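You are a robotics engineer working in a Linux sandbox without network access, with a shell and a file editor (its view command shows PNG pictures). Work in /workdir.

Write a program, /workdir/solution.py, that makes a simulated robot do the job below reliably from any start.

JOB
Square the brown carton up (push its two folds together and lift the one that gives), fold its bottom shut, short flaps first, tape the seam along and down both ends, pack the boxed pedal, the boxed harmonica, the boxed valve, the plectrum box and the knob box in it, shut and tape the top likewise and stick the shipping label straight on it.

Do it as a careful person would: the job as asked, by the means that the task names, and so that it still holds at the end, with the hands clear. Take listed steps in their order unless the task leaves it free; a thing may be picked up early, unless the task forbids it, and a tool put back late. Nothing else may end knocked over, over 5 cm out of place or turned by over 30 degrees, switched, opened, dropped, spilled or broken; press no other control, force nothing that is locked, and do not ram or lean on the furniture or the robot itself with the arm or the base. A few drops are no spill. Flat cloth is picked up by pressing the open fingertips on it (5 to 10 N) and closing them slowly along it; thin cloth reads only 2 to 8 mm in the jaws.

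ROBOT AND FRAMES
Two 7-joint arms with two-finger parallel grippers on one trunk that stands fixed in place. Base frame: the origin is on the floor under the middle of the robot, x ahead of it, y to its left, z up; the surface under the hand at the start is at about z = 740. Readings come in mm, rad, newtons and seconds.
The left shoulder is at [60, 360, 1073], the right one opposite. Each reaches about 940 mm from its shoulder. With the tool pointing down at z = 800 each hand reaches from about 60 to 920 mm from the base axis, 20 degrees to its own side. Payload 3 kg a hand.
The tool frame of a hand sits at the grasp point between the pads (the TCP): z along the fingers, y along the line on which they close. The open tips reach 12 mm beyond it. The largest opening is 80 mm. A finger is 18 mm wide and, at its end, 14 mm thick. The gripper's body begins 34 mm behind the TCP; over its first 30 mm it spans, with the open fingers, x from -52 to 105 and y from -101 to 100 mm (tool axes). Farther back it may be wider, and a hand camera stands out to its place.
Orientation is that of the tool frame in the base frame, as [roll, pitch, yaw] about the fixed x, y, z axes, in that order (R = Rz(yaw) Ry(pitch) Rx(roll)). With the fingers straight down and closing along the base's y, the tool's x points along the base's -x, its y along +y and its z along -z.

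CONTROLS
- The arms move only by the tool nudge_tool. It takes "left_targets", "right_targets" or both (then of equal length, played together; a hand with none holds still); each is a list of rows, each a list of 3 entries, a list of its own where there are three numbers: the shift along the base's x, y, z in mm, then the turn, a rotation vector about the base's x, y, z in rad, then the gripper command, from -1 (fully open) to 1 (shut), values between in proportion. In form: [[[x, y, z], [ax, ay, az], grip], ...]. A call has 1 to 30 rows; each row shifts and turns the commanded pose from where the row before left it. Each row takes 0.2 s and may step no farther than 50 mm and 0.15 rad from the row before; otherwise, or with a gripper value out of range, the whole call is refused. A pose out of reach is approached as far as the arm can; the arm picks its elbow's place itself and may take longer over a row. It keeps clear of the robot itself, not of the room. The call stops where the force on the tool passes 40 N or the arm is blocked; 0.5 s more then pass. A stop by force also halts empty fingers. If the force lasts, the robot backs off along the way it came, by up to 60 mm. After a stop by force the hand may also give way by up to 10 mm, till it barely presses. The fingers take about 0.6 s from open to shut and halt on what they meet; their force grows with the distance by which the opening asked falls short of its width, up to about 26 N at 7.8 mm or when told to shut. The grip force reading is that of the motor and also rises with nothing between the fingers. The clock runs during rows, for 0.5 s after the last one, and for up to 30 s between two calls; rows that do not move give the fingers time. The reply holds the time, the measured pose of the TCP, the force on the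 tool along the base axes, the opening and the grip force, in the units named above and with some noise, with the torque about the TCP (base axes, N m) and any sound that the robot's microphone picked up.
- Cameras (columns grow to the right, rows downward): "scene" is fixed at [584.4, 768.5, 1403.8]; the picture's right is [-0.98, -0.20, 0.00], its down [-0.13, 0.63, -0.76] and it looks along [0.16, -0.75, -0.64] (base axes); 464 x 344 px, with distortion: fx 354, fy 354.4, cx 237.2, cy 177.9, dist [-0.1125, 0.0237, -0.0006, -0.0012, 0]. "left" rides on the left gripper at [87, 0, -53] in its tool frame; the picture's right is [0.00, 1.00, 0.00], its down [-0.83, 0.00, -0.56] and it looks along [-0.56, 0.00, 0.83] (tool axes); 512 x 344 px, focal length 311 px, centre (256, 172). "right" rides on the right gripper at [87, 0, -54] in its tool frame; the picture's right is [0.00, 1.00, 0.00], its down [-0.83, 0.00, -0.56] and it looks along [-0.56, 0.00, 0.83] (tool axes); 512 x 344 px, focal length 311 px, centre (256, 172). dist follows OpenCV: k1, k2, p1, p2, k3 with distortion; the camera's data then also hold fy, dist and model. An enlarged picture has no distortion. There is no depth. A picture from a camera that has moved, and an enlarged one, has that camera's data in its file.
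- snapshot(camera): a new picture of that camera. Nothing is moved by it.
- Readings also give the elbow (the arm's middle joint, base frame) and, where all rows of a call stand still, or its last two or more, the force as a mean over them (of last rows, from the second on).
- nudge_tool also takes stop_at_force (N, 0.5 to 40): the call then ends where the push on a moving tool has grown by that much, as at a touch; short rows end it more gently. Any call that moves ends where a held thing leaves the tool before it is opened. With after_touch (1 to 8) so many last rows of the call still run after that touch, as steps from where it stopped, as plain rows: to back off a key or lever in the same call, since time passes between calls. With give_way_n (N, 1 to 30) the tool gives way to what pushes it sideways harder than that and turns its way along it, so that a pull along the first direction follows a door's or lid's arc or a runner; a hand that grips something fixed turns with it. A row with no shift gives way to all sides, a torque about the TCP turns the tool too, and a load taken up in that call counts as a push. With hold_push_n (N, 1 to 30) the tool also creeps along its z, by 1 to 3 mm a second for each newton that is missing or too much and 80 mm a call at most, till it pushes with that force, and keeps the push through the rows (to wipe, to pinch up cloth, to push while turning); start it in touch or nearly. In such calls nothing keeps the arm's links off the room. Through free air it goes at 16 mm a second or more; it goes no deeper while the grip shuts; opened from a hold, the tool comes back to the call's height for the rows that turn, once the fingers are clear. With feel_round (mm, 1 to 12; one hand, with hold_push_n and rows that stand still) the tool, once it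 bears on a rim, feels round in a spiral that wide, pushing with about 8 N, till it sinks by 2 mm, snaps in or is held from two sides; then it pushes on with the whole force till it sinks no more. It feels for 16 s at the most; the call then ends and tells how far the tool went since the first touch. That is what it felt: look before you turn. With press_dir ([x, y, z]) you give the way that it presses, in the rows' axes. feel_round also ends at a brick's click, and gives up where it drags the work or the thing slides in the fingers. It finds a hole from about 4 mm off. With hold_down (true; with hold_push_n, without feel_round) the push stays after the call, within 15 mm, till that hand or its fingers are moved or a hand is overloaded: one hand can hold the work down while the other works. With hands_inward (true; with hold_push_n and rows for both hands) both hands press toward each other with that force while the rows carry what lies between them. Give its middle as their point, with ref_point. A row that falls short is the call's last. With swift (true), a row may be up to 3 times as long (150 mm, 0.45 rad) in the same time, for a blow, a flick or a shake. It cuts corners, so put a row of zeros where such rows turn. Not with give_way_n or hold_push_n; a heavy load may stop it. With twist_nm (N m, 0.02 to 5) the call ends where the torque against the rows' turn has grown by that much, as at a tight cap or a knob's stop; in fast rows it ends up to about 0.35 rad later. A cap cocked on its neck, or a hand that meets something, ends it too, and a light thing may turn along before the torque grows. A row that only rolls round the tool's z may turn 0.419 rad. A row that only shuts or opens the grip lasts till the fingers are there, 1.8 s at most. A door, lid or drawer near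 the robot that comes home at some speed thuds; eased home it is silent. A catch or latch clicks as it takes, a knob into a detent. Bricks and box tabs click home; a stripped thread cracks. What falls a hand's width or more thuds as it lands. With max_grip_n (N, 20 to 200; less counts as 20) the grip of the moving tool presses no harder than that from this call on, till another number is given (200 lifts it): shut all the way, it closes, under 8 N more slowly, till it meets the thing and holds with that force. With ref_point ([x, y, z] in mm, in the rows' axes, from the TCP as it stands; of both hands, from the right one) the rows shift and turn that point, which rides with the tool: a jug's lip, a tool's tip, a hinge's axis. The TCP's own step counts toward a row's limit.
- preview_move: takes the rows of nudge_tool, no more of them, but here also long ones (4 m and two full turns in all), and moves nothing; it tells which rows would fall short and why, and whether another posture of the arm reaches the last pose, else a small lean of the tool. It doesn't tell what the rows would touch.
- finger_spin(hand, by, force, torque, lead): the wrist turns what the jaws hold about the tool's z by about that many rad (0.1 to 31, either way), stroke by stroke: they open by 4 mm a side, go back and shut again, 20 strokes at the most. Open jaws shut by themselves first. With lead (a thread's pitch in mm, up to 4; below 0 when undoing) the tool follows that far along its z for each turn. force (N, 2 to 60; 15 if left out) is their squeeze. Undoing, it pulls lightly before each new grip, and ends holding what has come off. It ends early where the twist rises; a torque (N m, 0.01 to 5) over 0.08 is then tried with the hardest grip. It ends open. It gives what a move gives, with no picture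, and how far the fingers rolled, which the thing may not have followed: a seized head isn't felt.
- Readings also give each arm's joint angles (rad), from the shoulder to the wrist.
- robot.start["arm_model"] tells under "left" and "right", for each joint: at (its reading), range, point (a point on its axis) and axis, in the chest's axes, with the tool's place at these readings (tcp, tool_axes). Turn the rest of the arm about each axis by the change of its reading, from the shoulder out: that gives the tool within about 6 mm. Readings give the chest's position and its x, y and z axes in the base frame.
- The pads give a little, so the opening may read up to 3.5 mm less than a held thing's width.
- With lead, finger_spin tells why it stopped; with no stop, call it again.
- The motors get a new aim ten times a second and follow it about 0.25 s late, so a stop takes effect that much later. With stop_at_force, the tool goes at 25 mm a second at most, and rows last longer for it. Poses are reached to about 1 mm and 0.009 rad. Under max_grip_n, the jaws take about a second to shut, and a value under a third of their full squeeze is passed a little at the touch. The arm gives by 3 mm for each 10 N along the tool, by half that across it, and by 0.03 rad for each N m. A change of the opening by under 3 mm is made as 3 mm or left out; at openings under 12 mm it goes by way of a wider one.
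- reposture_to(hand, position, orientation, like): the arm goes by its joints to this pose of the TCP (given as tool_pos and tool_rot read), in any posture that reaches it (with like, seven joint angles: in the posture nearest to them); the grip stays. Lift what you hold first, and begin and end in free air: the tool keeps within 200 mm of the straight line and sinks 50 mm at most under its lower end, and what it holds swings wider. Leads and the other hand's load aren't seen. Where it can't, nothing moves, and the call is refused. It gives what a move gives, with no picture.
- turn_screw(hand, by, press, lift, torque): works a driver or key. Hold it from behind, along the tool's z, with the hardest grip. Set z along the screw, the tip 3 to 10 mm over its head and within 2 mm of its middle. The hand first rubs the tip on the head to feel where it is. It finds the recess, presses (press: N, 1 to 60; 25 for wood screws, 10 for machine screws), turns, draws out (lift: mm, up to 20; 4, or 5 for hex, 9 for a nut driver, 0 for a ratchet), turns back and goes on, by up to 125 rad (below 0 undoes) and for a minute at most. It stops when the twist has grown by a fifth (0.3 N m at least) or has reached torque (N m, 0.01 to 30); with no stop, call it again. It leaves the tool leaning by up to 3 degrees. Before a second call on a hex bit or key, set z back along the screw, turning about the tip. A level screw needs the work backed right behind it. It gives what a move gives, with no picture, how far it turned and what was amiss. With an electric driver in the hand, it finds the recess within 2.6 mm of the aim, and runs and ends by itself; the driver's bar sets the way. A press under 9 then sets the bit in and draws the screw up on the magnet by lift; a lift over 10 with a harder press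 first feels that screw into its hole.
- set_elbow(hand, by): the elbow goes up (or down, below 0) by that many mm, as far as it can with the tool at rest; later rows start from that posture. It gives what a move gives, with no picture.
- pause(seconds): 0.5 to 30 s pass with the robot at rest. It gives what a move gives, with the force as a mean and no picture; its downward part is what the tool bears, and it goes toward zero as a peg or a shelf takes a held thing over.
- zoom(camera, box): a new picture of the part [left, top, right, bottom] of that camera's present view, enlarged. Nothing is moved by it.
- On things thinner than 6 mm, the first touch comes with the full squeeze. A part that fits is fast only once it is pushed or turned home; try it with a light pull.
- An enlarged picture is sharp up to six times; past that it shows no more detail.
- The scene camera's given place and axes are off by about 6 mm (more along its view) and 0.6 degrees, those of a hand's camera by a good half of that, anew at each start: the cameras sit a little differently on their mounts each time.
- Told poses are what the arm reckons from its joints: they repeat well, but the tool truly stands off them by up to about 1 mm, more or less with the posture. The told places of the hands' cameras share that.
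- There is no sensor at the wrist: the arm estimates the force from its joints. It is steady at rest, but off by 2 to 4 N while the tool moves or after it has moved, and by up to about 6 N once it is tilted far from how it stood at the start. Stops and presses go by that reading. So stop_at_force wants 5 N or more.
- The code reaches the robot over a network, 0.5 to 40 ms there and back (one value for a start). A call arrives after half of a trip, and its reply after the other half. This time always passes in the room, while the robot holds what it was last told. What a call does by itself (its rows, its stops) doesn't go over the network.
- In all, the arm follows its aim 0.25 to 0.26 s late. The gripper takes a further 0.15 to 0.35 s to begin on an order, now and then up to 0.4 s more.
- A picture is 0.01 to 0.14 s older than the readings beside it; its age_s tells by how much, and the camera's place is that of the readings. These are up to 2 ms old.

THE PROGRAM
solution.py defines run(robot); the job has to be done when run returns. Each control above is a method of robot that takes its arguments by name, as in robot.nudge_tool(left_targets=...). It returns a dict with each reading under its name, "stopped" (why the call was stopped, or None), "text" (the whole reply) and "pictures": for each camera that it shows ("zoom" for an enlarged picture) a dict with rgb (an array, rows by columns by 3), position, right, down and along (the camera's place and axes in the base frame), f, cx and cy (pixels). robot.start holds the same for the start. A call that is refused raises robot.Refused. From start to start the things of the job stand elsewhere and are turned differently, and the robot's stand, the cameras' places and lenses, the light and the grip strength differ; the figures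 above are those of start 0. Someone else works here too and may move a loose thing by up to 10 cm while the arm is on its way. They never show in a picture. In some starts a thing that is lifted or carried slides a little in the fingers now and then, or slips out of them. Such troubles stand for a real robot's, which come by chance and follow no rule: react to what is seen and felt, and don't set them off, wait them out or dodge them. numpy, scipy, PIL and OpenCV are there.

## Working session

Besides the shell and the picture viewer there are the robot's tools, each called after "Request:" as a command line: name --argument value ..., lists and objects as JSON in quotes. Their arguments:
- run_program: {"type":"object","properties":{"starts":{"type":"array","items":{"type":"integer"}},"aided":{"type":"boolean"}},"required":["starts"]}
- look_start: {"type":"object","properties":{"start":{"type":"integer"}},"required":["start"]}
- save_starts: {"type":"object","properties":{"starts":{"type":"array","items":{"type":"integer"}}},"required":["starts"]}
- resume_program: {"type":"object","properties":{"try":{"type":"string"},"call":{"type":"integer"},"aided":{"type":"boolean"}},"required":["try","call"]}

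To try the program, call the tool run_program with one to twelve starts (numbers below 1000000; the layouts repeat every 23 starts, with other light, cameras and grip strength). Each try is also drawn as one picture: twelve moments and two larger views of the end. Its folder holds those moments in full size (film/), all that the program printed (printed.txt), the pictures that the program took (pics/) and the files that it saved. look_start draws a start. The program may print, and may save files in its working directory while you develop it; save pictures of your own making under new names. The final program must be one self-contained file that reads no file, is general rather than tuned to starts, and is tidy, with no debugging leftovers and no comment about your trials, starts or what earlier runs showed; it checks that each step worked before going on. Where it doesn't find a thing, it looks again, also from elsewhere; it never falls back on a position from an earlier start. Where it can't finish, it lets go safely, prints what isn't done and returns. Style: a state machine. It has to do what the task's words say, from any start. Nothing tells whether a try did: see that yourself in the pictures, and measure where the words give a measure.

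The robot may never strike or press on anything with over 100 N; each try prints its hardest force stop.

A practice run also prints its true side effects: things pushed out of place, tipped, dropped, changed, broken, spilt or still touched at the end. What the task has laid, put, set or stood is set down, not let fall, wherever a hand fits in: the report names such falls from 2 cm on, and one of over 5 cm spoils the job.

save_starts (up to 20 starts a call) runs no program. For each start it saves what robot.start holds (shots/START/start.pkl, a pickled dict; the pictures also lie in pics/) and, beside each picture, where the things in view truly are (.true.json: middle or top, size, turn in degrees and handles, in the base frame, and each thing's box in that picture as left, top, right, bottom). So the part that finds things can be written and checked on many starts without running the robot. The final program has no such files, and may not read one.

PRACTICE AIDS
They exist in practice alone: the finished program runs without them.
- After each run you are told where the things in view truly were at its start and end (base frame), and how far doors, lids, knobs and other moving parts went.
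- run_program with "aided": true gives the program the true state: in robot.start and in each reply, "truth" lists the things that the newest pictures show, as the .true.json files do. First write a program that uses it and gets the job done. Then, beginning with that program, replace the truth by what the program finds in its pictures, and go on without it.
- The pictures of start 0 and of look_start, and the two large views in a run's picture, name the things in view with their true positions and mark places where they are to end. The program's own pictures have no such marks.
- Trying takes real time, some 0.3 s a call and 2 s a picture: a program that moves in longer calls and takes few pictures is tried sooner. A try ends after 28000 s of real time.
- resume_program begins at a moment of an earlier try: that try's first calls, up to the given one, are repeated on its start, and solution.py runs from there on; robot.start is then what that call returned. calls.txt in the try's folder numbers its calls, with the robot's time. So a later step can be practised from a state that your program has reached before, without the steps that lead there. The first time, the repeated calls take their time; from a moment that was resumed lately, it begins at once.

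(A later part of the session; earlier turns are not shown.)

View /workdir/tmp/a.png

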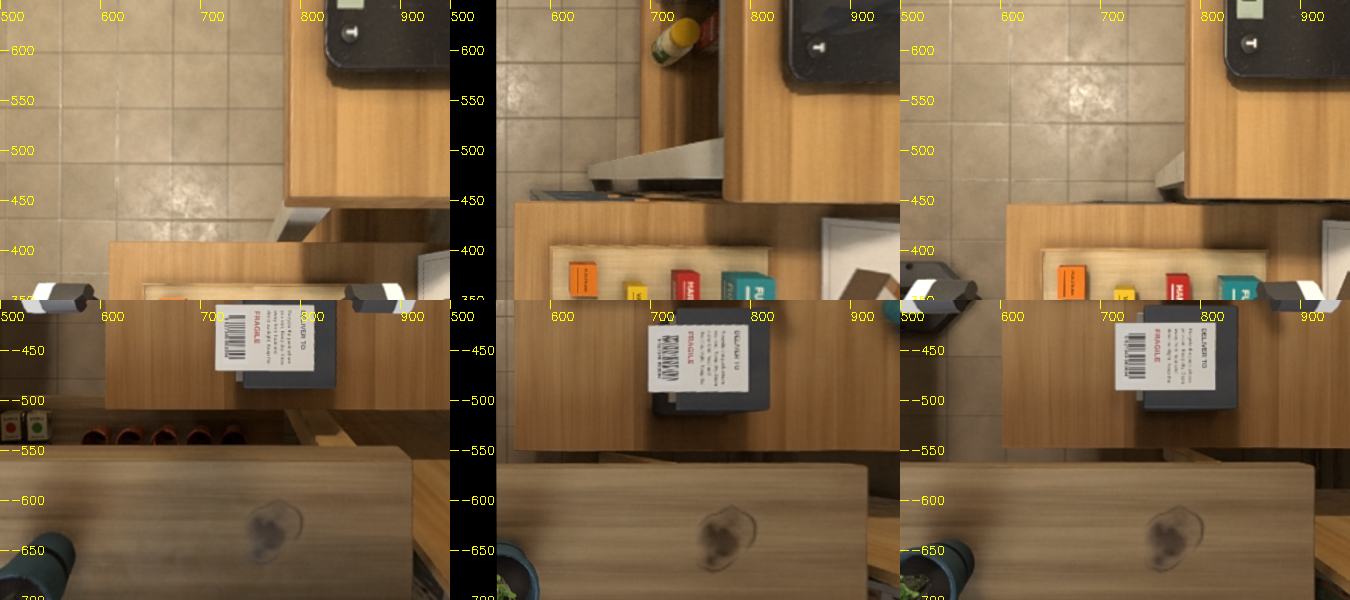

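```bash
cd /workdir && wc -l src/* dev/*.py
```

```text
    69 src/p1_geometry.py
   117 src/p2_vision.py
   164 src/p3_arms.py
   457 src/p4_things.py
   718 src/p5_job.py
    27 dev/ana.py
    10 dev/b.py
   106 dev/dry.py
    14 dev/e1.py
    27 dev/e10.py
    23 dev/e11.py
    19 dev/e12.py
    22 dev/e13.py
    14 dev/e14.py
    30 dev/e15.py
    22 dev/e16.py
    14 dev/e17.py
    11 dev/e18.py
     8 dev/e19.py
    11 dev/e2.py
    10 dev/e20.py
    15 dev/e21.py
     8 dev/e22.py
    19 dev/e23.py
    13 dev/e24.py
     8 dev/e25.py
    10 dev/e26.py
    18 dev/e27.py
     9 dev/e28.py
    19 dev/e29.py
    27 dev/e3.py
    23 dev/e30.py
    24 dev/e31.py
     7 dev/e4.py
    25 dev/e5.py
    26 dev/e6.py
    23 dev/e7.py
    32 dev/e8.py
    26 dev/e8b.py
    31 dev/e9.py
    50 dev/fake.py
    65 dev/kin.py
    85 dev/lib0.py
   111 dev/lib1.py
    36 dev/lib2.py
   179 dev/lib3.py
    11 dev/mont.py
     8 dev/pk.py
    12 dev/strip.py
     5 dev/sub.py
     6 dev/tail.py
    94 dev/tail2.py
    28 dev/vis.py
  2946 total
```

```bash
cd /workdir && cat src/p5*
```

```text
# ---------------------------------------------------------------------------- poses of the hands

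def pointing(way, lean, camera):
    """Fingers down, leaning by lean toward way; the camera is on the side given."""
    return frame(way * sind(lean) - Z * cosd(lean), x=camera)


def touching(hand, point, normal, axes):
    """Shut fingertips on a point of a surface that has this normal."""
    for _ in range(3):
        aim = Aim(point - axes @ vec(9 * np.clip(-normal @ axes[:, 0] / 0.15, -1, 1), 0, 12), axes, 0)
        axes = leaned(hand, aim).axes
    return aim


def clamping(point, turn, half, spin):
    """Both hands' fingertips on the walls that stand half to either side of point, spun about that line."""
    way = vec(sind(spin), 0, -cosd(spin))
    return both(lambda hand, side: Aim(point + turn @ Y * side * (half + 13.6),
                                       turn @ frame(way * sind(12) - side * Y * cosd(12), x=-way), 40))


def shifted(stage, shift):
    """A stage with each hand moved by shift(side)."""
    return {hand: leaned(hand, aim.moved(shift(SIDE[hand]))) for hand, aim in stage.items()}


def raised(stage, height):
    return shifted(stage, lambda side: height * Z)


def gun_grip(gun, roll=0):
    """The right hand on the handle of the gun that lies at this pose."""
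    return Aim(placed(GUN_GRIP, gun), rot(Z, gun[2]) @ rot(X, -roll) @ rot(Y, -GUN_SLANT) @ DOWN, 50)


def goods_grip(block):
    """The left hand on the top of a block, leaning as little as the arm's reach allows; also the width held."""
    top, options = vec(*block.centre[:2], block.top()), []
    for axis in (0, 1)[:1 + (block.size[0] < 50)]:
        along = unit(block.axes[:, axis] * vec(1, 1, 0))
        along *= np.sign(along @ vec(0.4, 1, 0))
        for pitch, roll in itertools.product(range(18, 42, 2), range(-24, 25, 2)):
            width = block.size[1 - axis]
            aim = Aim(top - (3 + 12 * sind(abs(roll))) * Z, rot(along, roll) @ pointing(along, pitch, along), width + 14)
            if in_reach("left", aim, 699):
                options.append((abs(roll) + pitch / 2 + 4 * axis, aim, width))
    if not options:
        raise Setback("it lies out of reach")
    return min(options, key=lambda option: option[0])[1:]


def label_grip(tip, forward, pitch):
    """The right hand with its fingertips at tip, pointing forward and down, one finger over the other."""
    axes = frame(forward * cosd(pitch) - Z * sind(pitch), x=np.cross(forward, Z))
    return Aim(tip - 12 * axes[:, 2], axes)


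# ---------------------------------------------------------------------------- the job

class Job:
    """The state machine. Each state is a method that does one step, checks it, and returns the next state."""

    TRIES = 4

    def __init__(self, robot):
        self.arms = Arms(robot)
        self.eyes = Eyes(self.arms)
        self.flat = vec(690, 0, 0)          # poses (x, y, yaw) as last seen
        self.board = self.gun = self.gun_place = self.label = None
        self.edge = None                    # of the table
        self.carton = None
        self.roller = ROLLER
        self.packed = {}                    # blocks in the carton, by item
        self.held = None                    # item in the left hand, and where it was taken from
        self.places = []                    # where the next item is to be looked for
        self.to_do = ["square the carton", "fold the bottom", "tape the bottom", "turn the carton upright",
                      *(f"pack the {item.name}" for item in GOODS), "fold the top", "tape the top", "stick the label on"]

    def run(self):
        state, tries = self.survey, Counter()
        while state:
            key = state, len(self.to_do)
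            tries[key] += 1
            if tries[key] > self.TRIES * (2 if state == self.pick else 1):
                break
            try:
                state = state()
            except (Setback, self.arms.robot.Refused) as trouble:
                print(f"{state.__name__}: {trouble}")
                state = self.recover(state)
        self.let_go()
        print("Not done: " + ", ".join(self.to_do) if self.to_do else "The carton is packed, taped and labelled.")

    def done(self, step):
        if step in self.to_do:
            self.to_do.remove(step)

    @property
    def end(self):
        return "top" if self.carton.stance == "upright" else "bottom"

    def back_off(self):
        for hand in SIDE:
            self.arms.resync(hand)
            aim = self.arms.aim[hand]
            if aim.at[2] < 1000:
                self.arms.move(hand, aim.backed(15), aim.backed(15).moved(60 * Z), step=15, strict=False)

    def recover(self, state):
        """Get the hands clear after a setback, and choose the state that tries again."""
        self.back_off()
        if self.holds_gun():
            self.arms.park("left")
            return self.return_gun
        if self.held and self.arms.pose("left").opening > 15:
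            return self.put_back
        self.held = None
        self.arms.park()
        return {self.fold_short: self.spread_long, self.fold_long: self.spread_long, self.tape: self.take_gun,
                self.return_gun: self.tidy_gun, self.stow: self.pick, self.put_back: self.pick,
                self.stick_label: self.take_label}.get(state, state)

    def let_go(self):
        try:
            if self.holds_gun():
                self.return_gun()
            if self.held:
                self.put_back()
        except (Setback, self.arms.robot.Refused):
            self.back_off()
        self.arms.park()

    def see_carton(self, **expected):
        self.arms.park("right")
        self.carton = self.eyes.carton(replace(self.carton, **expected))
        return self.carton

    def room(self, points):
        """How far the nearest of these points is from the goods board or the gun's roll."""
        beside = np.abs((points - vec(*self.board[:2], 0)) @ rot(Z, self.board[2]))[:, :2] - (155, 85)
        return min(beside.max(1).min(), np.linalg.norm(points[:, :2] - self.gun[:2], axis=1).min() - 55)

    def work_place(self, stance):
        """Where the carton has to stand for the gun to reach both its ends."""
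        x = min(self.edge + 150, 662 if stance == "upright" else 675)
        return Carton(x, float(np.clip(-15, self.gun_place[1] + 190, self.board[1] - 250)), -8, stance)

    # ------------------------------------------------------------------------ squaring

    def survey(self):
        arms, eyes = self.arms, self.eyes
        arms.park()
        self.flat, wide = eyes.flat(self.flat)
        self.flat = eyes.calibrate("left", self.flat)
        self.edge = eyes.table_edge(wide, self.flat)
        self.board = eyes.board(self.flat)
        arms.park("left")
        self.flat = eyes.calibrate("right", self.flat)
        self.gun = eyes.gun(self.flat + vec(60, -260, 0))
        self.label = eyes.label(self.gun + vec(-30, -170, 0), 330)
        if self.gun_place is None:
            places = [self.gun + vec(x, y, 0) for x in range(-40, 41, 4) for y in range(0, 41, 4) if math.hypot(x, y) < 42]
            self.gun_place = max(places, key=lambda pose: min(self.feeder_gap(gun_grip(pose)), 6)
                                 - 0.05 * math.dist(pose, self.gun) - 0.02 * pose[1])
        arms.park("right")
        return self.align

    def align(self):
        """Slide the flat carton to lie square with the table's edge, with room for a finger at each fold."""
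        arms = self.arms
        needs = np.vstack([flat_outline(25)[:, 0], vec((-34, 209, 0), (34, 209, 0), (-34, -209, 0), (-6, -209, 0))])
        goal = max((vec(self.edge + x, (self.gun[1] + self.board[1]) / 2 + y, 0)
                    for x in range(135, 166, 10) for y in range(-70, 40, 2)),
                   key=lambda pose: min(self.room(placed(needs, pose)), 12) - 0.02 * math.dist(pose[:2], self.flat[:2]))
        self.flat = self.eyes.flat(self.flat)[0]
        if (self.room(placed(needs, self.flat)) > min(self.room(placed(needs, goal)) - 2, 4)
                and 130 < self.flat[0] - self.edge < 172 and abs(self.flat[2]) < 5):
            return self.square

        def pressing(pose, heights):
            return both(lambda hand, side: Aim(placed(vec(0, 115 * side, heights[hand]), pose),
                                               rot(Z, pose[2]) @ pointing(X, 8, side * Y), 0))

        heights = dict.fromkeys(SIDE, 772)
        arms.go(raised(pressing(self.flat, heights), 120), pressing(self.flat, heights), step=30)
        for hand in SIDE:
            if not arms.shift(hand, -20 * Z, step=3, stop_at_force=6):
                raise Setback("the flat carton is not under the fingers")
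            heights[hand] = arms.pose(hand).at[2] - 3
        arms.go(pressing(self.flat, heights), pressing(goal, heights), step=6, turn=2, strict=False)
        arms.go(raised(pressing(goal, heights), 150), step=25)
        arms.park("right")
        self.flat = goal
        return self.align

    def square(self):
        """Push the two folds together and lift the right one, which gives."""
        def spot(left, ahead, up):
            return Aim(placed(vec(ahead, 75 + left, TABLE + up), self.flat))

        def lifting(angle, squeeze):
            return {"left": spot(118 - squeeze, 0, 15),
                    "right": spot(squeeze - 119 - 150 * cosd(angle), -20, 11.75 + 150 * sind(angle))}

        arms, turn = self.arms, rot(Z, self.flat[2])
        beside = {"left": Aim(spot(125, 0, 15).at, turn @ pointing(-Y, 8, Y), 40),
                  "right": Aim(spot(-275, -20, 17).at, turn @ pointing(X, 15, -Y), 0)}
        arms.go(raised(beside, 130), raised(beside, 25), step=30)
        if arms.go(beside, step=5, stop_at_force=8):
            arms.go(raised(beside, 130))
            return self.survey
        arms.go(lifting(2, 14), step=2.5)
        arms.go(lifting(10, 14), step=2)
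        arms.go(*map(lifting, (15, 20, 25, 30, 40, 50, 60), (10, 6, 3, 1, 0, 0, 0)), step=8)
        arms.pause(8)
        arms.move("right", *(lifting(*step)["right"] for step in ((50, 0), (40, -2), (30, -8), (25, -25))), step=10)
        arms.go({"left": spot(140, 0, 200), "right": spot(-290, -20, 200)})
        self.carton = Carton(*placed(vec(0, 12, 0), self.flat)[:2], self.flat[2], "lying", skew=55)
        try:
            self.see_carton()
        except Setback:
            return self.align
        return self.overbend

    def overbend(self):
        """Hold the lowest flap down and bend the corners past square, so that they spring back to it."""
        arms, carton = self.arms, self.carton
        ahead, left = -carton.near, carton.left

        def spot(leftward, forward, up):
            return vec(carton.x, carton.y, TABLE + up) + (leftward + 76.75 * sind(carton.skew)) * left + forward * ahead

        def pushing(angle):
            if angle <= 90:
                return Aim(spot(-121 - 150 * cosd(angle), -10, 7 + 150 * sind(angle)), frame(-Z, x=-left), 0)
            return Aim(spot(-110 - 140 * cosd(angle) - 15 * sind(angle), -10, 3.5 + 140 * sind(angle) - 15 * cosd(angle)),
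                       pointing(left, (angle - 80) / 2, -left), 0)

        angle, flat_hand = 90 - carton.skew, pointing(ahead, 60, -ahead)
        start = pushing(angle).moved(-18 * left)
        arms.go({"left": Aim(spot(60, -220, 200), frame(-Z, x=-ahead), 0), "right": start.moved(70 * Z - 60 * left)})
        arms.move("left", Aim(spot(-40, -190, 80), flat_hand), Aim(spot(-40, -160, 32)), Aim(spot(-40, -118, 26)))
        if not arms.shift("left", -22 * Z, step=3, stop_at_force=6):
            raise Setback("the lowest flap is not under the fingers")
        arms.shift("left", -6 * Z, step=3)
        arms.move("right", start.moved(40 * Z), start, step=20)
        arms.move("right", *map(pushing, [*np.arange(angle, 90, 10), 90, 100, 110, 120, 130, 140]), step=10)
        arms.pause(12)
        arms.move("right", *map(pushing, (130, 120, 110, 100, 90, 80)), pushing(75).moved(70 * Z - 30 * left), step=15)
        arms.move("left", Aim(spot(-40, -122, 30)), Aim(spot(-40, -190, 60)), Aim(spot(0, -230, 200), frame(-Z, x=-ahead)))
        x, y, _ = spot(0, 0, 0)
        if self.see_carton(x=x, y=y, skew=2).skew > 5:
            return self.overbend
        self.done("square the carton")
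        return self.stand

    # ------------------------------------------------------------------------ turning the carton

    def tumble(self, half, spin, point, yaw, goal, goal_yaw, height):
        """Clamp the carton at point, tip it a quarter turn away from the robot, and set that point down at goal."""
        def hands(where, turn, gap=-4.5):
            return clamping(where, turn, half + gap, spin)

        arms, first, last = self.arms, rot(Z, yaw), rot(Z, goal_yaw) @ rot(Y, 90)
        if arms.aim["right"].at[2] > 1000:
            arms.go(hands(point + 160 * Z, first, 45))
        arms.go(hands(point, first, 22), step=25)
        loose = arms.force("left") - arms.force("right")
        arms.go(hands(point, first), step=4, wait=2)
        if (arms.force("left") - arms.force("right") - loose) @ first @ Y < 6:
            arms.go(hands(point, first, 30), hands(point + 160 * Z, first, 45), step=20)
            raise Setback("the carton is not between the hands")
        middle = vec((point[0] + goal[0]) / 2, goal[1], height)
        arms.go(hands(point + 12 * Z, first), hands(vec(*point[:2], height), first), hands(middle, np.eye(3)),
                step=10, turn=2.3)
        arms.go(*(hands(middle, rot(Y, angle)) for angle in range(10, 91, 10)), turn=4)
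        arms.go(hands(goal + 30 * Z, last), hands(goal, last), step=8, turn=2.3)
        arms.go(hands(goal, last, 22), step=6)
        return hands(goal + 190 * Z, last, 45), hands(goal + 200 * Z, rot(Y, spin - 45), 60)

    def stand(self):
        """Stand the carton on its upper flaps, so that its bottom is up."""
        carton = self.carton
        self.arms.park()
        point = vec(carton.x, carton.y, TABLE + 118) + 15 * carton.near - 39.5 * sind(carton.skew) * carton.left
        x = self.edge + 150
        self.arms.go(*self.tumble(113.5, 35, point, carton.yaw, vec(x + 39.5, carton.y, TABLE + 140.5), 0, 930))
        self.carton = Carton(x, carton.y, -90, "bottom up")
        return self.turn

    def turn(self):
        """Carry the carton by one short flap to its work place, with the seam toward the robot."""
        arms, carton, goal = self.arms, self.see_carton(), self.work_place("bottom up")
        if math.dist((carton.x, carton.y), (goal.x, goal.y)) < 12 and abs(carton.yaw - goal.yaw) < 3.5:
            return self.spread_long

        def pinching(share, lift, opening=None):
            x, y, yaw = np.add((1 - share) * vec(carton.x, carton.y, carton.yaw), share * vec(goal.x, goal.y, goal.yaw))
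            now = replace(carton, x=x, y=y, yaw=yaw)
            return Aim(now.on_flap(now.near, carton.flaps[0], 55, 0) + lift * Z, frame(-Z, x=now.left), opening)
< truncated lines 302-433 >
        if min(self.see_carton(flaps=(90, 90, 52, 52)).flaps[2:]) < 40:
            return self.fold_long
        self.done(f"fold the {self.end}")
        return self.take_gun

    # ------------------------------------------------------------------------ tape

    def holds_gun(self):
        return self.arms.aim["right"].opening == 0 and 17 < self.arms.pose("right").opening < 30

    def feeder_gap(self, aim):
        """How far the body of the right hand keeps off the feeder and the label that stands out from it."""
        body = aim.at + vec(*itertools.product(range(-20, 21, 10), range(-101, -60, 10), (-34, -50))) @ aim.axes.T
        body = (body - vec(*self.label[:2], TABLE)) @ rot(Z, self.label[2])
        return min((np.abs(body - middle) - half).max(1).min()
                   for middle, half in (((26, 0, 0), (60, 59, 75)), ((0, 0, 0), (57, 38, 75))))

    def grasp_gun(self, grip):
        arms = self.arms
        arms.move("right", grip.backed(110), replace(grip.backed(60), opening=80), step=30)
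        if not self.eyes.gun_lies_at(self.gun):
            raise Setback("the tape gun has been moved")
        arms.move("right", grip.backed(50), wait=3)
        if arms.move("right", grip, step=5, stop_at_force=8) or not 19 < arms.grip("right", 0) < 27:
            arms.grip("right", 50)
            raise Setback("the gun's handle is not between the fingers")

    def release_gun(self, grip):
        arms = self.arms
        arms.move("right", replace(grip, opening=0).moved(25 * Z), step=25)
        arms.move("right", replace(grip, opening=0).moved(-8 * Z), step=3, stop_at_force=8)
        arms.grip("right", 50)
        arms.move("right", grip.backed(120), step=25)

    def tidy_gun(self):
        """See that the gun lies at its place, and far enough from the feeder to be taken there."""
        self.arms.park("left")
        self.gun = self.eyes.gun(self.gun)
        goal, wanted = self.gun_place, f"tape the {self.end}" in self.to_do
        astray = math.dist(self.gun[:2], goal[:2]) > 7 or abs(wrapped(self.gun[2] - goal[2], 360)) > 8
        if not astray and (self.feeder_gap(gun_grip(self.gun)) > 0 or not wanted):
            return self.take_gun if wanted else self.after_tape()
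        roll = next((roll for roll in range(0, 25, 4) if self.feeder_gap(gun_grip(self.gun, roll=roll)) > 3), 24)
        self.grasp_gun(gun_grip(self.gun, roll=roll))
        lift = 12 if math.dist(self.gun[:2], goal[:2]) < 60 else 260
        self.arms.move("right", *(replace(gun_grip(pose, roll=roll), opening=0).moved(lift * Z) for pose in (self.gun, goal)),
                       step=15, turn=4)
        self.gun = goal
        self.release_gun(gun_grip(goal, roll=roll))
        return self.tidy_gun

    def gun_at(self, near, up, slope, left=0):
        """The right hand such that the roller is at this point from the carton's top, the gun rising at slope."""
        axes = rot(Z, self.carton.yaw) @ rot(Y, slope - 90) @ frame(Y, x=Z) @ rot(Y, -GUN_SLANT)
        return Aim(self.carton.point(near, left, up + 1.5) - axes @ self.roller, axes, 0)

    def gun_ready(self):
        return self.gun_at(-40, max(70, 940 - self.carton.rim), 90, -250)

    def take_gun(self):
        arms = self.arms
        arms.park("left")
        self.gun = self.eyes.gun(self.gun)
        grip = gun_grip(self.gun)
        if self.feeder_gap(grip) <= 0 or abs(self.gun[2]) > 35:
            return self.tidy_gun
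        self.grasp_gun(grip)
        self.roller = ROLLER
        arms.shift("right", 90 * Z, step=15)
        arms.shift("right", 210 * Z)
        arms.move("right", self.gun_ready())
        return self.tape

    def feel(self, aim_at, values, normal, force):
        """Step the roller through the values until a surface pushes back with this force; returns that value."""
        arms = self.arms
        arms.move("right", aim_at(values[0]), step=4, wait=3)
        rest, opening = arms.force("right"), arms.pose("right").opening
        for value in values[1:]:
            arms.move("right", aim_at(value), wait=2)
            if (arms.force("right") - rest) @ normal >= force or arms.pose("right").opening > opening + 0.5:
                return value
        raise Setback("the roller does not meet the carton")

    def tape(self):
        """Hold the long flaps shut with the left hand; roll the tape up the far end, along the seam and down the near end."""
        arms, carton, gun = self.arms, self.carton, self.gun_at
        arms.move("left", Aim(carton.point(60, 0, 125), pointing(-carton.near, 12, carton.near), 60),
                  Aim(carton.point(60, 0, 72)))
        arms.move("left", Aim(carton.point(60, 0, 17)), Aim(carton.point(60, 0, 9)), step=4)
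        arms.hold_down("left", 24)
        if arms.pose("left").at[2] > carton.rim + 20:
            raise Setback("the long flaps do not come down level")

        arms.move("right", gun(-145, -20, 90, -170), gun(-145, -62, 90, -120), gun(-145, -62, 90))
        far = self.feel(lambda near: gun(near, -62, 90), [-131, *np.arange(-124, -105, 1.5)], -carton.near, 4.5)
        arms.move("right", gun(far, -4, 90), step=5)
        arms.move("right", gun(far - 6, 8, 90), gun(-118, 22, 90), gun(-103, 26, 90), step=4)
        top = self.feel(lambda up: gun(-103, up, 90), [22, *np.arange(19, 0, -1.5)], Z, 7)
        self.roller = self.roller - (top - 8.8) * vec(cosd(GUN_SLANT), 0, -sind(GUN_SLANT))
        arms.move("right", gun(-50, 8.5, 85), step=5)

        arms.lift_off("left")
        arms.move("left", Aim(carton.point(60, 130, 80)), Aim(carton.point(-20, 130, 70), pointing(-carton.left, 38, carton.left), 0),
                  Aim(carton.point(-20, 64, 35)), Aim(carton.point(-20, 62, 19)), step=30)
        arms.hold_down("left", 22, press_dir=[0, 0, -1])
        arms.move("right", gun(30, 7.5, 55), gun(90, 3.5, 27), gun(106, 3.5, 25), step=6)
        arms.move("right", gun(108, 13, 25), *(gun(113.5 + 19 * sind(angle), 15 * cosd(angle), 25) for angle in (0, 30, 60, 90)),
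                  gun(134, -8, 25), step=4)
        near = self.feel(lambda near: gun(near, -8, 25), [130, *np.arange(127, 108, -1.5)], carton.near, 5.5)
        arms.move("right", gun(near, -72, 25), step=5)

        arms.heard = ""
        arms.move("right", gun(near + 8, -74, 40), gun(near + 25, -74, 48), gun(205, -72, 48), step=5, turn=3)
        for pull in range(220, 290, 15):
            arms.move("right", gun(pull, -72, 48), step=5)
            if "snap" in arms.heard:
                break
        arms.lift_off("left")
        arms.park("left")
        arms.move("right", gun(190, 60, 55))
        return self.return_gun

    def return_gun(self):
        arms = self.arms
        grip = gun_grip(self.gun)
        grip = grip.moved(grip.axes @ (ROLLER - self.roller))
        now = arms.aim["right"]
        if now.axes[2, 2] > -0.7:
            lift = self.carton.rim + 70 - (now.at + now.axes @ self.roller)[2]
            arms.move("right", now.moved(max(0, lift) * Z), self.gun_ready())
        arms.move("right", replace(grip, opening=0).moved(300 * Z))
        self.release_gun(grip)
        arms.park("right")
        return self.check_tape

    def check_tape(self):
        carton = self.see_carton(flaps=(90, 90, 90, 90))
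        if min(carton.flaps[2:]) > 84 and min(self.eyes.tape_cover(carton)) > 0.7:
            self.done(f"tape the {self.end}")
        return self.tidy_gun

    def after_tape(self):
        return self.take_label if self.end == "top" else self.turn_upright

    # ------------------------------------------------------------------------ packing

    def holds(self, block):
        """Whether a block lies within the carton's walls."""
        offset = block.centre - self.carton.point(0, 0, 0)
        return abs(offset @ self.carton.near) < 105 and abs(offset @ self.carton.left) < 70 and offset[2] < 0

    def pick(self):
        """Find the next item; take it, unless it is in the carton already."""
        arms = self.arms
        item = next((item for item in GOODS if item not in self.packed), None)
        if not item:
            self.see_carton()
            return self.fold_short
        block = self.eyes.goods(item, self.places + [vec(*self.board[:2], 770), self.carton.point(0, 0, -50)])
        if self.holds(block):
            self.packed[item], self.places = block, []
            self.done(f"pack the {item.name}")
            return self.pick
        block = block.resting_on((BOARD_LEVEL, TABLE))
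        grip, width = goods_grip(block)
        self.places = [block.centre]
        arms.move("left", replace(grip, opening=80).backed(120), replace(grip, opening=80).backed(45), step=30)
        if not self.eyes.lies_at(item, block):
            raise Setback(f"the {item.name} has been moved")
        arms.move("left", grip.backed(25), wait=4)
        if arms.move("left", grip, step=5, stop_at_force=8) or abs(arms.grip("left", 0) - width + 1) > 4:
            arms.grip("left", grip.opening)
            raise Setback(f"the {item.name} is not between the fingers")
        self.held = item, block, grip
        return self.stow

    def resting_place(self, item, width, length):
        """Where (near, left) an item can lie safely on those before it, the height of what bears it, and that by the fingers."""
        carton = self.carton

        def heights(near, left, half_near, half_left):
            grid = vec(*itertools.product(np.linspace(-half_near, half_near, 13), np.linspace(-half_left, half_left, 13)))
            spots = carton.point(near, left, 0) + grid @ vec(carton.near, carton.left)
            levels = [np.where(block.hides(spots * vec(1, 1, 0), spots + 100 * Z), block.top(), 0) for block in self.packed.values()]
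            return grid.astype(np.float32), np.max(levels + [np.full(len(grid), TABLE + 7.5)], axis=0)

        def cost(place):
            grid, levels = heights(*place, width / 2, length / 2)
            margin = cv2.pointPolygonTest(cv2.convexHull(grid[levels > levels.max() - 6]), (0, 0), True)
            return math.dist(place, wanted) + 4 * max(0, 8 - margin) + 2 * max(0, levels.max() + item.size[2] - storey)

        middle = (self.packed[PEDAL].centre - carton.point(0, 0, 0)) @ carton.near if self.packed else 0
        near, left, storey = PACKING[item]
        wanted = np.clip(middle, -8, 8) + near, left
        place = min(itertools.product(range(-20, 21), range(left - 4, left + 5, 4)), key=cost)
        return place, heights(*place, width / 2, length / 2)[1].max(), heights(*place, width / 2 + 20, 12)[1].max()

    def stow(self):
        arms, carton = self.arms, self.carton
        item, block, grip = self.held
        width = grip.opening - 14
        (near, left), bed, beside = self.resting_place(item, width, block.size[0] + block.size[1] - width)
        level = max(bed + block.size[2] - (block.top() - grip.at[2]), beside + 15, 777)

        def inside(share, z):
            return Aim(carton.point(near * share, left, z - carton.rim),
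                       rot(carton.left, np.clip(0.6 * near, -10, 7)) @ pointing(carton.left, 18, carton.left))

        self.places = [carton.point(0, 0, -50), block.centre]
        arms.shift("left", 30 * Z, step=10)
        arms.move("left", Aim(vec(min(grip.at[0], 750), grip.at[1], 955)), leaned("left", inside(0, 955)), inside(0.5, 875), step=25)
        arms.move("left", inside(1, level + 14), step=10)
        arms.move("left", inside(1, level - 2), step=3, stop_at_force=6)
        arms.grip("left", width + 10)
        self.held = None
        arms.move("left", inside(0.5, 875), step=10)
        arms.move("left", leaned("left", inside(0, 955)))
        return self.pick

    def put_back(self):
        arms, (_, block, grip) = self.arms, self.held
        holding = replace(grip, opening=0)
        arms.move("left", Aim(vec(*arms.aim["left"].at[:2], 960)), Aim(vec(min(grip.at[0], 750), grip.at[1], 960)),
                  holding.moved(25 * Z), step=25)
        arms.move("left", holding.moved(-5 * Z), step=3, stop_at_force=6)
        arms.grip("left", grip.opening)
        self.held, self.places = None, [block.centre]
        arms.move("left", grip.backed(120))
        return self.spread_long

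    # ------------------------------------------------------------------------ label

    def take_label(self):
        arms = self.arms
        self.see_carton()
        arms.park("left")
        self.label = self.eyes.label(self.label, 300)
        forward = rot(Z, self.label[2]) @ X
        grip = label_grip(vec(*self.label[:2], LABEL_LEVEL + 14) - 33 * forward, forward, 45)
        arms.move("right", replace(grip, opening=66).moved(90 * Z - 50 * forward), grip.moved(-50 * forward))
        arms.move("right", grip, step=10)
        arms.grip("right", 0)
        arms.move("right", grip.moved(20 * Z - 5 * forward), grip.moved(60 * Z - 10 * forward), grip.moved(130 * Z - 20 * forward), step=6)
        return self.stick_label

    def stick_label(self):
        """Lay the label down from its far end on, and hold it there while the fingers let go of its near end."""
        arms, carton = self.arms, self.carton

        def laying(near, up, pitch):
            return label_grip(carton.point(near + 4.5, LABEL_ASIDE, up + 1.75), -carton.near, pitch)

        def holding(near, up):
            return touching("left", carton.point(near, LABEL_ASIDE + 12, up + 1.75), Z, pointing(-carton.left, 55, carton.left))

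        arms.reposture("right", laying(45, 1010 - carton.rim, 50).moved(-150 * carton.left), vec(0, 0.3, 0.5, 2, -1.4, 0.7, 0.2))
        arms.move("right", laying(45, 135, 45), step=25)
        arms.move("right", laying(5, 92, 35), step=10, wait=3)
        arms.move("right", laying(5, 68, 35), laying(14, 56, 40), laying(24, 38, 47), laying(28, 16, 55), step=4, wait=2)
        arms.move("left", holding(-50, 100).moved(140 * carton.left), holding(-38, 30))
        arms.move("left", holding(-38, -3), holding(-38, 8), holding(-12, 8), holding(-12, -3), step=4, wait=2)
        arms.move("right", replace(laying(28, 19, 55), opening=14), wait=4)
        arms.move("right", laying(55, 35, 55), step=4)
        arms.move("right", laying(100, 90, 55), step=8)
        arms.lift_off("left")
        arms.park()
        return self.press_label

    def press_label(self):
        arms, carton = self.arms, self.carton
        self.label = self.eyes.stuck_label(carton)
        turn = rot(Z, self.label[2])
        spots = [Aim(placed(vec(along, across, carton.rim + 14), self.label), turn @ pointing(-Y, 8, Y), 0)
                 for along in (44, 0, -44) for across in (20, -20)]
        arms.move("left", spots[0].moved(80 * Z))
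        arms.move("left", *(spot.moved(lift * Z) for spot in spots for lift in (12, -3, -3, 12)), step=5)
        self.label = self.eyes.stuck_label(carton)
        if abs(wrapped(self.label[2] - carton.yaw, 180)) < 6:
            self.done("stick the label on")
        return None


def run(robot):
    Job(robot).run()
```

```bash
cd /workdir && sed -n 298,436p src/p5_job.py
```

```text
        def pinching(share, lift, opening=None):
            x, y, yaw = np.add((1 - share) * vec(carton.x, carton.y, carton.yaw), share * vec(goal.x, goal.y, goal.yaw))
            now = replace(carton, x=x, y=y, yaw=yaw)
            return Aim(now.on_flap(now.near, carton.flaps[0], 55, 0) + lift * Z, frame(-Z, x=now.left), opening)

        arms.move("left", pinching(0, 90, 44), pinching(0, 45))
        if arms.move("left", pinching(0, 0), step=5, stop_at_force=8) or not 0.8 < arms.grip("left", 0) < 8:
            arms.grip("left", 44)
            raise Setback("the short flap is not between the fingers")
        arms.move("left", pinching(0, 8), *(pinching(share, 12) for share in np.linspace(0, 1, 12)), pinching(1, 0), step=10)
        arms.grip("left", 30)
        arms.shift("left", 80 * Z)
        self.carton = replace(goal, flaps=carton.flaps)
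        return self.turn

    def turn_upright(self):
        """Tip the carton over its far end, and once more, onto its taped bottom."""
        carton, goal = self.see_carton(), self.work_place("upright")
        self.arms.park()
        x = goal.x + 35
        self.tumble(78.5, 45, carton.point(30, 0, -37), carton.yaw, vec(x, goal.y, TABLE + 143), 0, 952)
        self.arms.go(*self.tumble(78.5, 85, vec(x - 52, goal.y, TABLE + 158.5), 0,
                                  goal.point(-45, 0, -13), goal.yaw, 935))
        self.carton = goal
        self.see_carton()
        self.done("turn the carton upright")
        return self.spread_long

    # ------------------------------------------------------------------------ flaps

    def spread(self, axis, angles, farthest, axes_at):
        """Bend two opposite flaps outward, both at once so that the carton stays where it is."""
        arms, carton = self.arms, self.carton

        def hands(angle):
            def aim(hand, side):
                outward = side * axis
                return touching(hand, carton.on_flap(outward, angle, 62, -2),
                                -outward * cosd(angle) - Z * sind(angle), axes_at(hand, outward, angle))
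            return both(aim)

        first = max(angles) + 8
        if first > 30:
            self.pry_open(axis, angles)
            first = 12
        else:
            arms.go(shifted(hands(first), lambda side: 70 * Z + 130 * side * carton.left), raised(hands(first), 60))
            arms.go(hands(first), step=20)
        arms.go(*map(hands, np.linspace(first, farthest, 10)), step=8)
        arms.pause(12)
        arms.go(raised(hands(farthest * 0.62), 20), step=15)
        arms.go(raised(hands(farthest * 0.62), 90), step=20)
        arms.go(shifted(hands(farthest * 0.62), lambda side: 130 * Z + 150 * side * carton.left))

    def pry_open(self, axis, angles):
        raise Setback("the flaps are folded")

    def spread_long(self):
        carton = self.see_carton()
        if max(carton.flaps[2:]) < -28:
            return self.spread_short if self.end == "top" and len(self.packed) < len(GOODS) else self.fold_short
        self.arms.park("left")
        self.spread(carton.left, carton.flaps[2:], -95, lambda hand, outward, angle: pointing(-outward, 7, outward))
        self.carton = replace(carton, flaps=carton.flaps[:2] + (-45, -45))
        return self.spread_long

    def spread_short(self):
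        carton = self.see_carton()
        if max(carton.flaps[:2]) < -32:
            return self.pick

        def axes_at(hand, outward, angle):
            lean = np.interp(angle, (-40, 4), (0, 0.14)) * (hand == "left")
            return frame(-Z - lean * outward - 0.36 * SIDE[hand] * carton.left, x=outward)

        self.arms.park("left")
        self.spread(carton.near, carton.flaps[:2], -68, axes_at)
        self.carton = replace(carton, flaps=(-40, -40) + carton.flaps[2:])
        return self.spread_short

    def folding(self, axis, angle, radius, leans):
        """Both hands on the outside of two opposite flaps; spread flaps are taken by their free edges."""
        def aim(hand, side):
            outward = side * axis
            axes = pointing(-outward, leans[hand], outward)
            if angle < 0:
                return touching(hand, self.carton.on_flap(outward, angle, 75, 2) - 20 * Z, outward, axes)
            return touching(hand, self.carton.on_flap(outward, angle, radius, 2),
                            outward * cosd(angle) + Z * sind(angle), axes)
        return both(aim)

    def fold_short(self):
        """Bend the short flaps well past level, so that they spring back to lie under the long ones."""
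        arms, carton = self.arms, self.carton

        def hands(angle):
            return self.folding(carton.near, angle, np.interp(angle, (40, 100, 146), (55, 31, 29)),
                                {"left": np.interp(angle, (-14, 0, 60), (0, 8, 22)),
                                 "right": np.interp(angle, (-14, 0, 60), (0, 5, 10))})

        first = min(carton.flaps[:2]) - 6
        outside = shifted(hands(first), lambda side: 8 * side * carton.near)
        arms.park("left")
        arms.go(shifted(outside, lambda side: 80 * Z + 120 * side * carton.left), raised(outside, 70))
        arms.go(outside, step=20)
        arms.go(*map(hands, np.linspace(first, 146, math.ceil((146 - first) / 10) + 1)), step=6)
        for _ in range(3):
            arms.go({hand: arms.aim[hand].moved(aim.at - arms.pose(hand).at) for hand, aim in hands(146).items()},
                    step=3, wait=5)
        arms.pause(18)
        arms.go(raised(hands(130), 110), step=15)
        arms.go(shifted(hands(130), lambda side: 140 * Z + 150 * side * carton.left))
        if min(self.see_carton(flaps=(88, 88) + carton.flaps[2:]).flaps[:2]) < 83:
            return self.fold_short
        return self.fold_long

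    def fold_long(self):
        arms, carton = self.arms, self.carton

        def hands(angle):
            share = np.clip(angle / 60, 0, 1)
            stage = self.folding(carton.left, angle, np.interp(angle, (20, 88), (55, 40)), dict.fromkeys(SIDE, 15 * share))
            return shifted(stage, lambda side: 22 * side * share * carton.near)

        first = min(carton.flaps[2:]) - 8
        outside = shifted(hands(first), lambda side: 10 * side * carton.left)
        arms.park("left")
        arms.go(raised(outside, 90))
        arms.go(outside, step=20)
        for angles in (np.linspace(first, max(first, 35), 9), np.linspace(max(first, 35), 88, 8)):
            arms.go(*map(hands, angles), step=7)
            if max(math.dist(arms.pose(hand).at, arms.aim[hand].at) for hand in SIDE) > 11:
                arms.go(raised(hands(angles[0]), 30), step=15)
                raise Setback("the long flaps catch on the short ones")
        arms.pause(12)
        arms.go(shifted(hands(88), lambda side: 100 * Z + 25 * side * carton.left), step=15)
        if min(self.see_carton(flaps=(90, 90, 52, 52)).flaps[2:]) < 40:
            return self.fold_long
        self.done(f"fold the {self.end}")
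```

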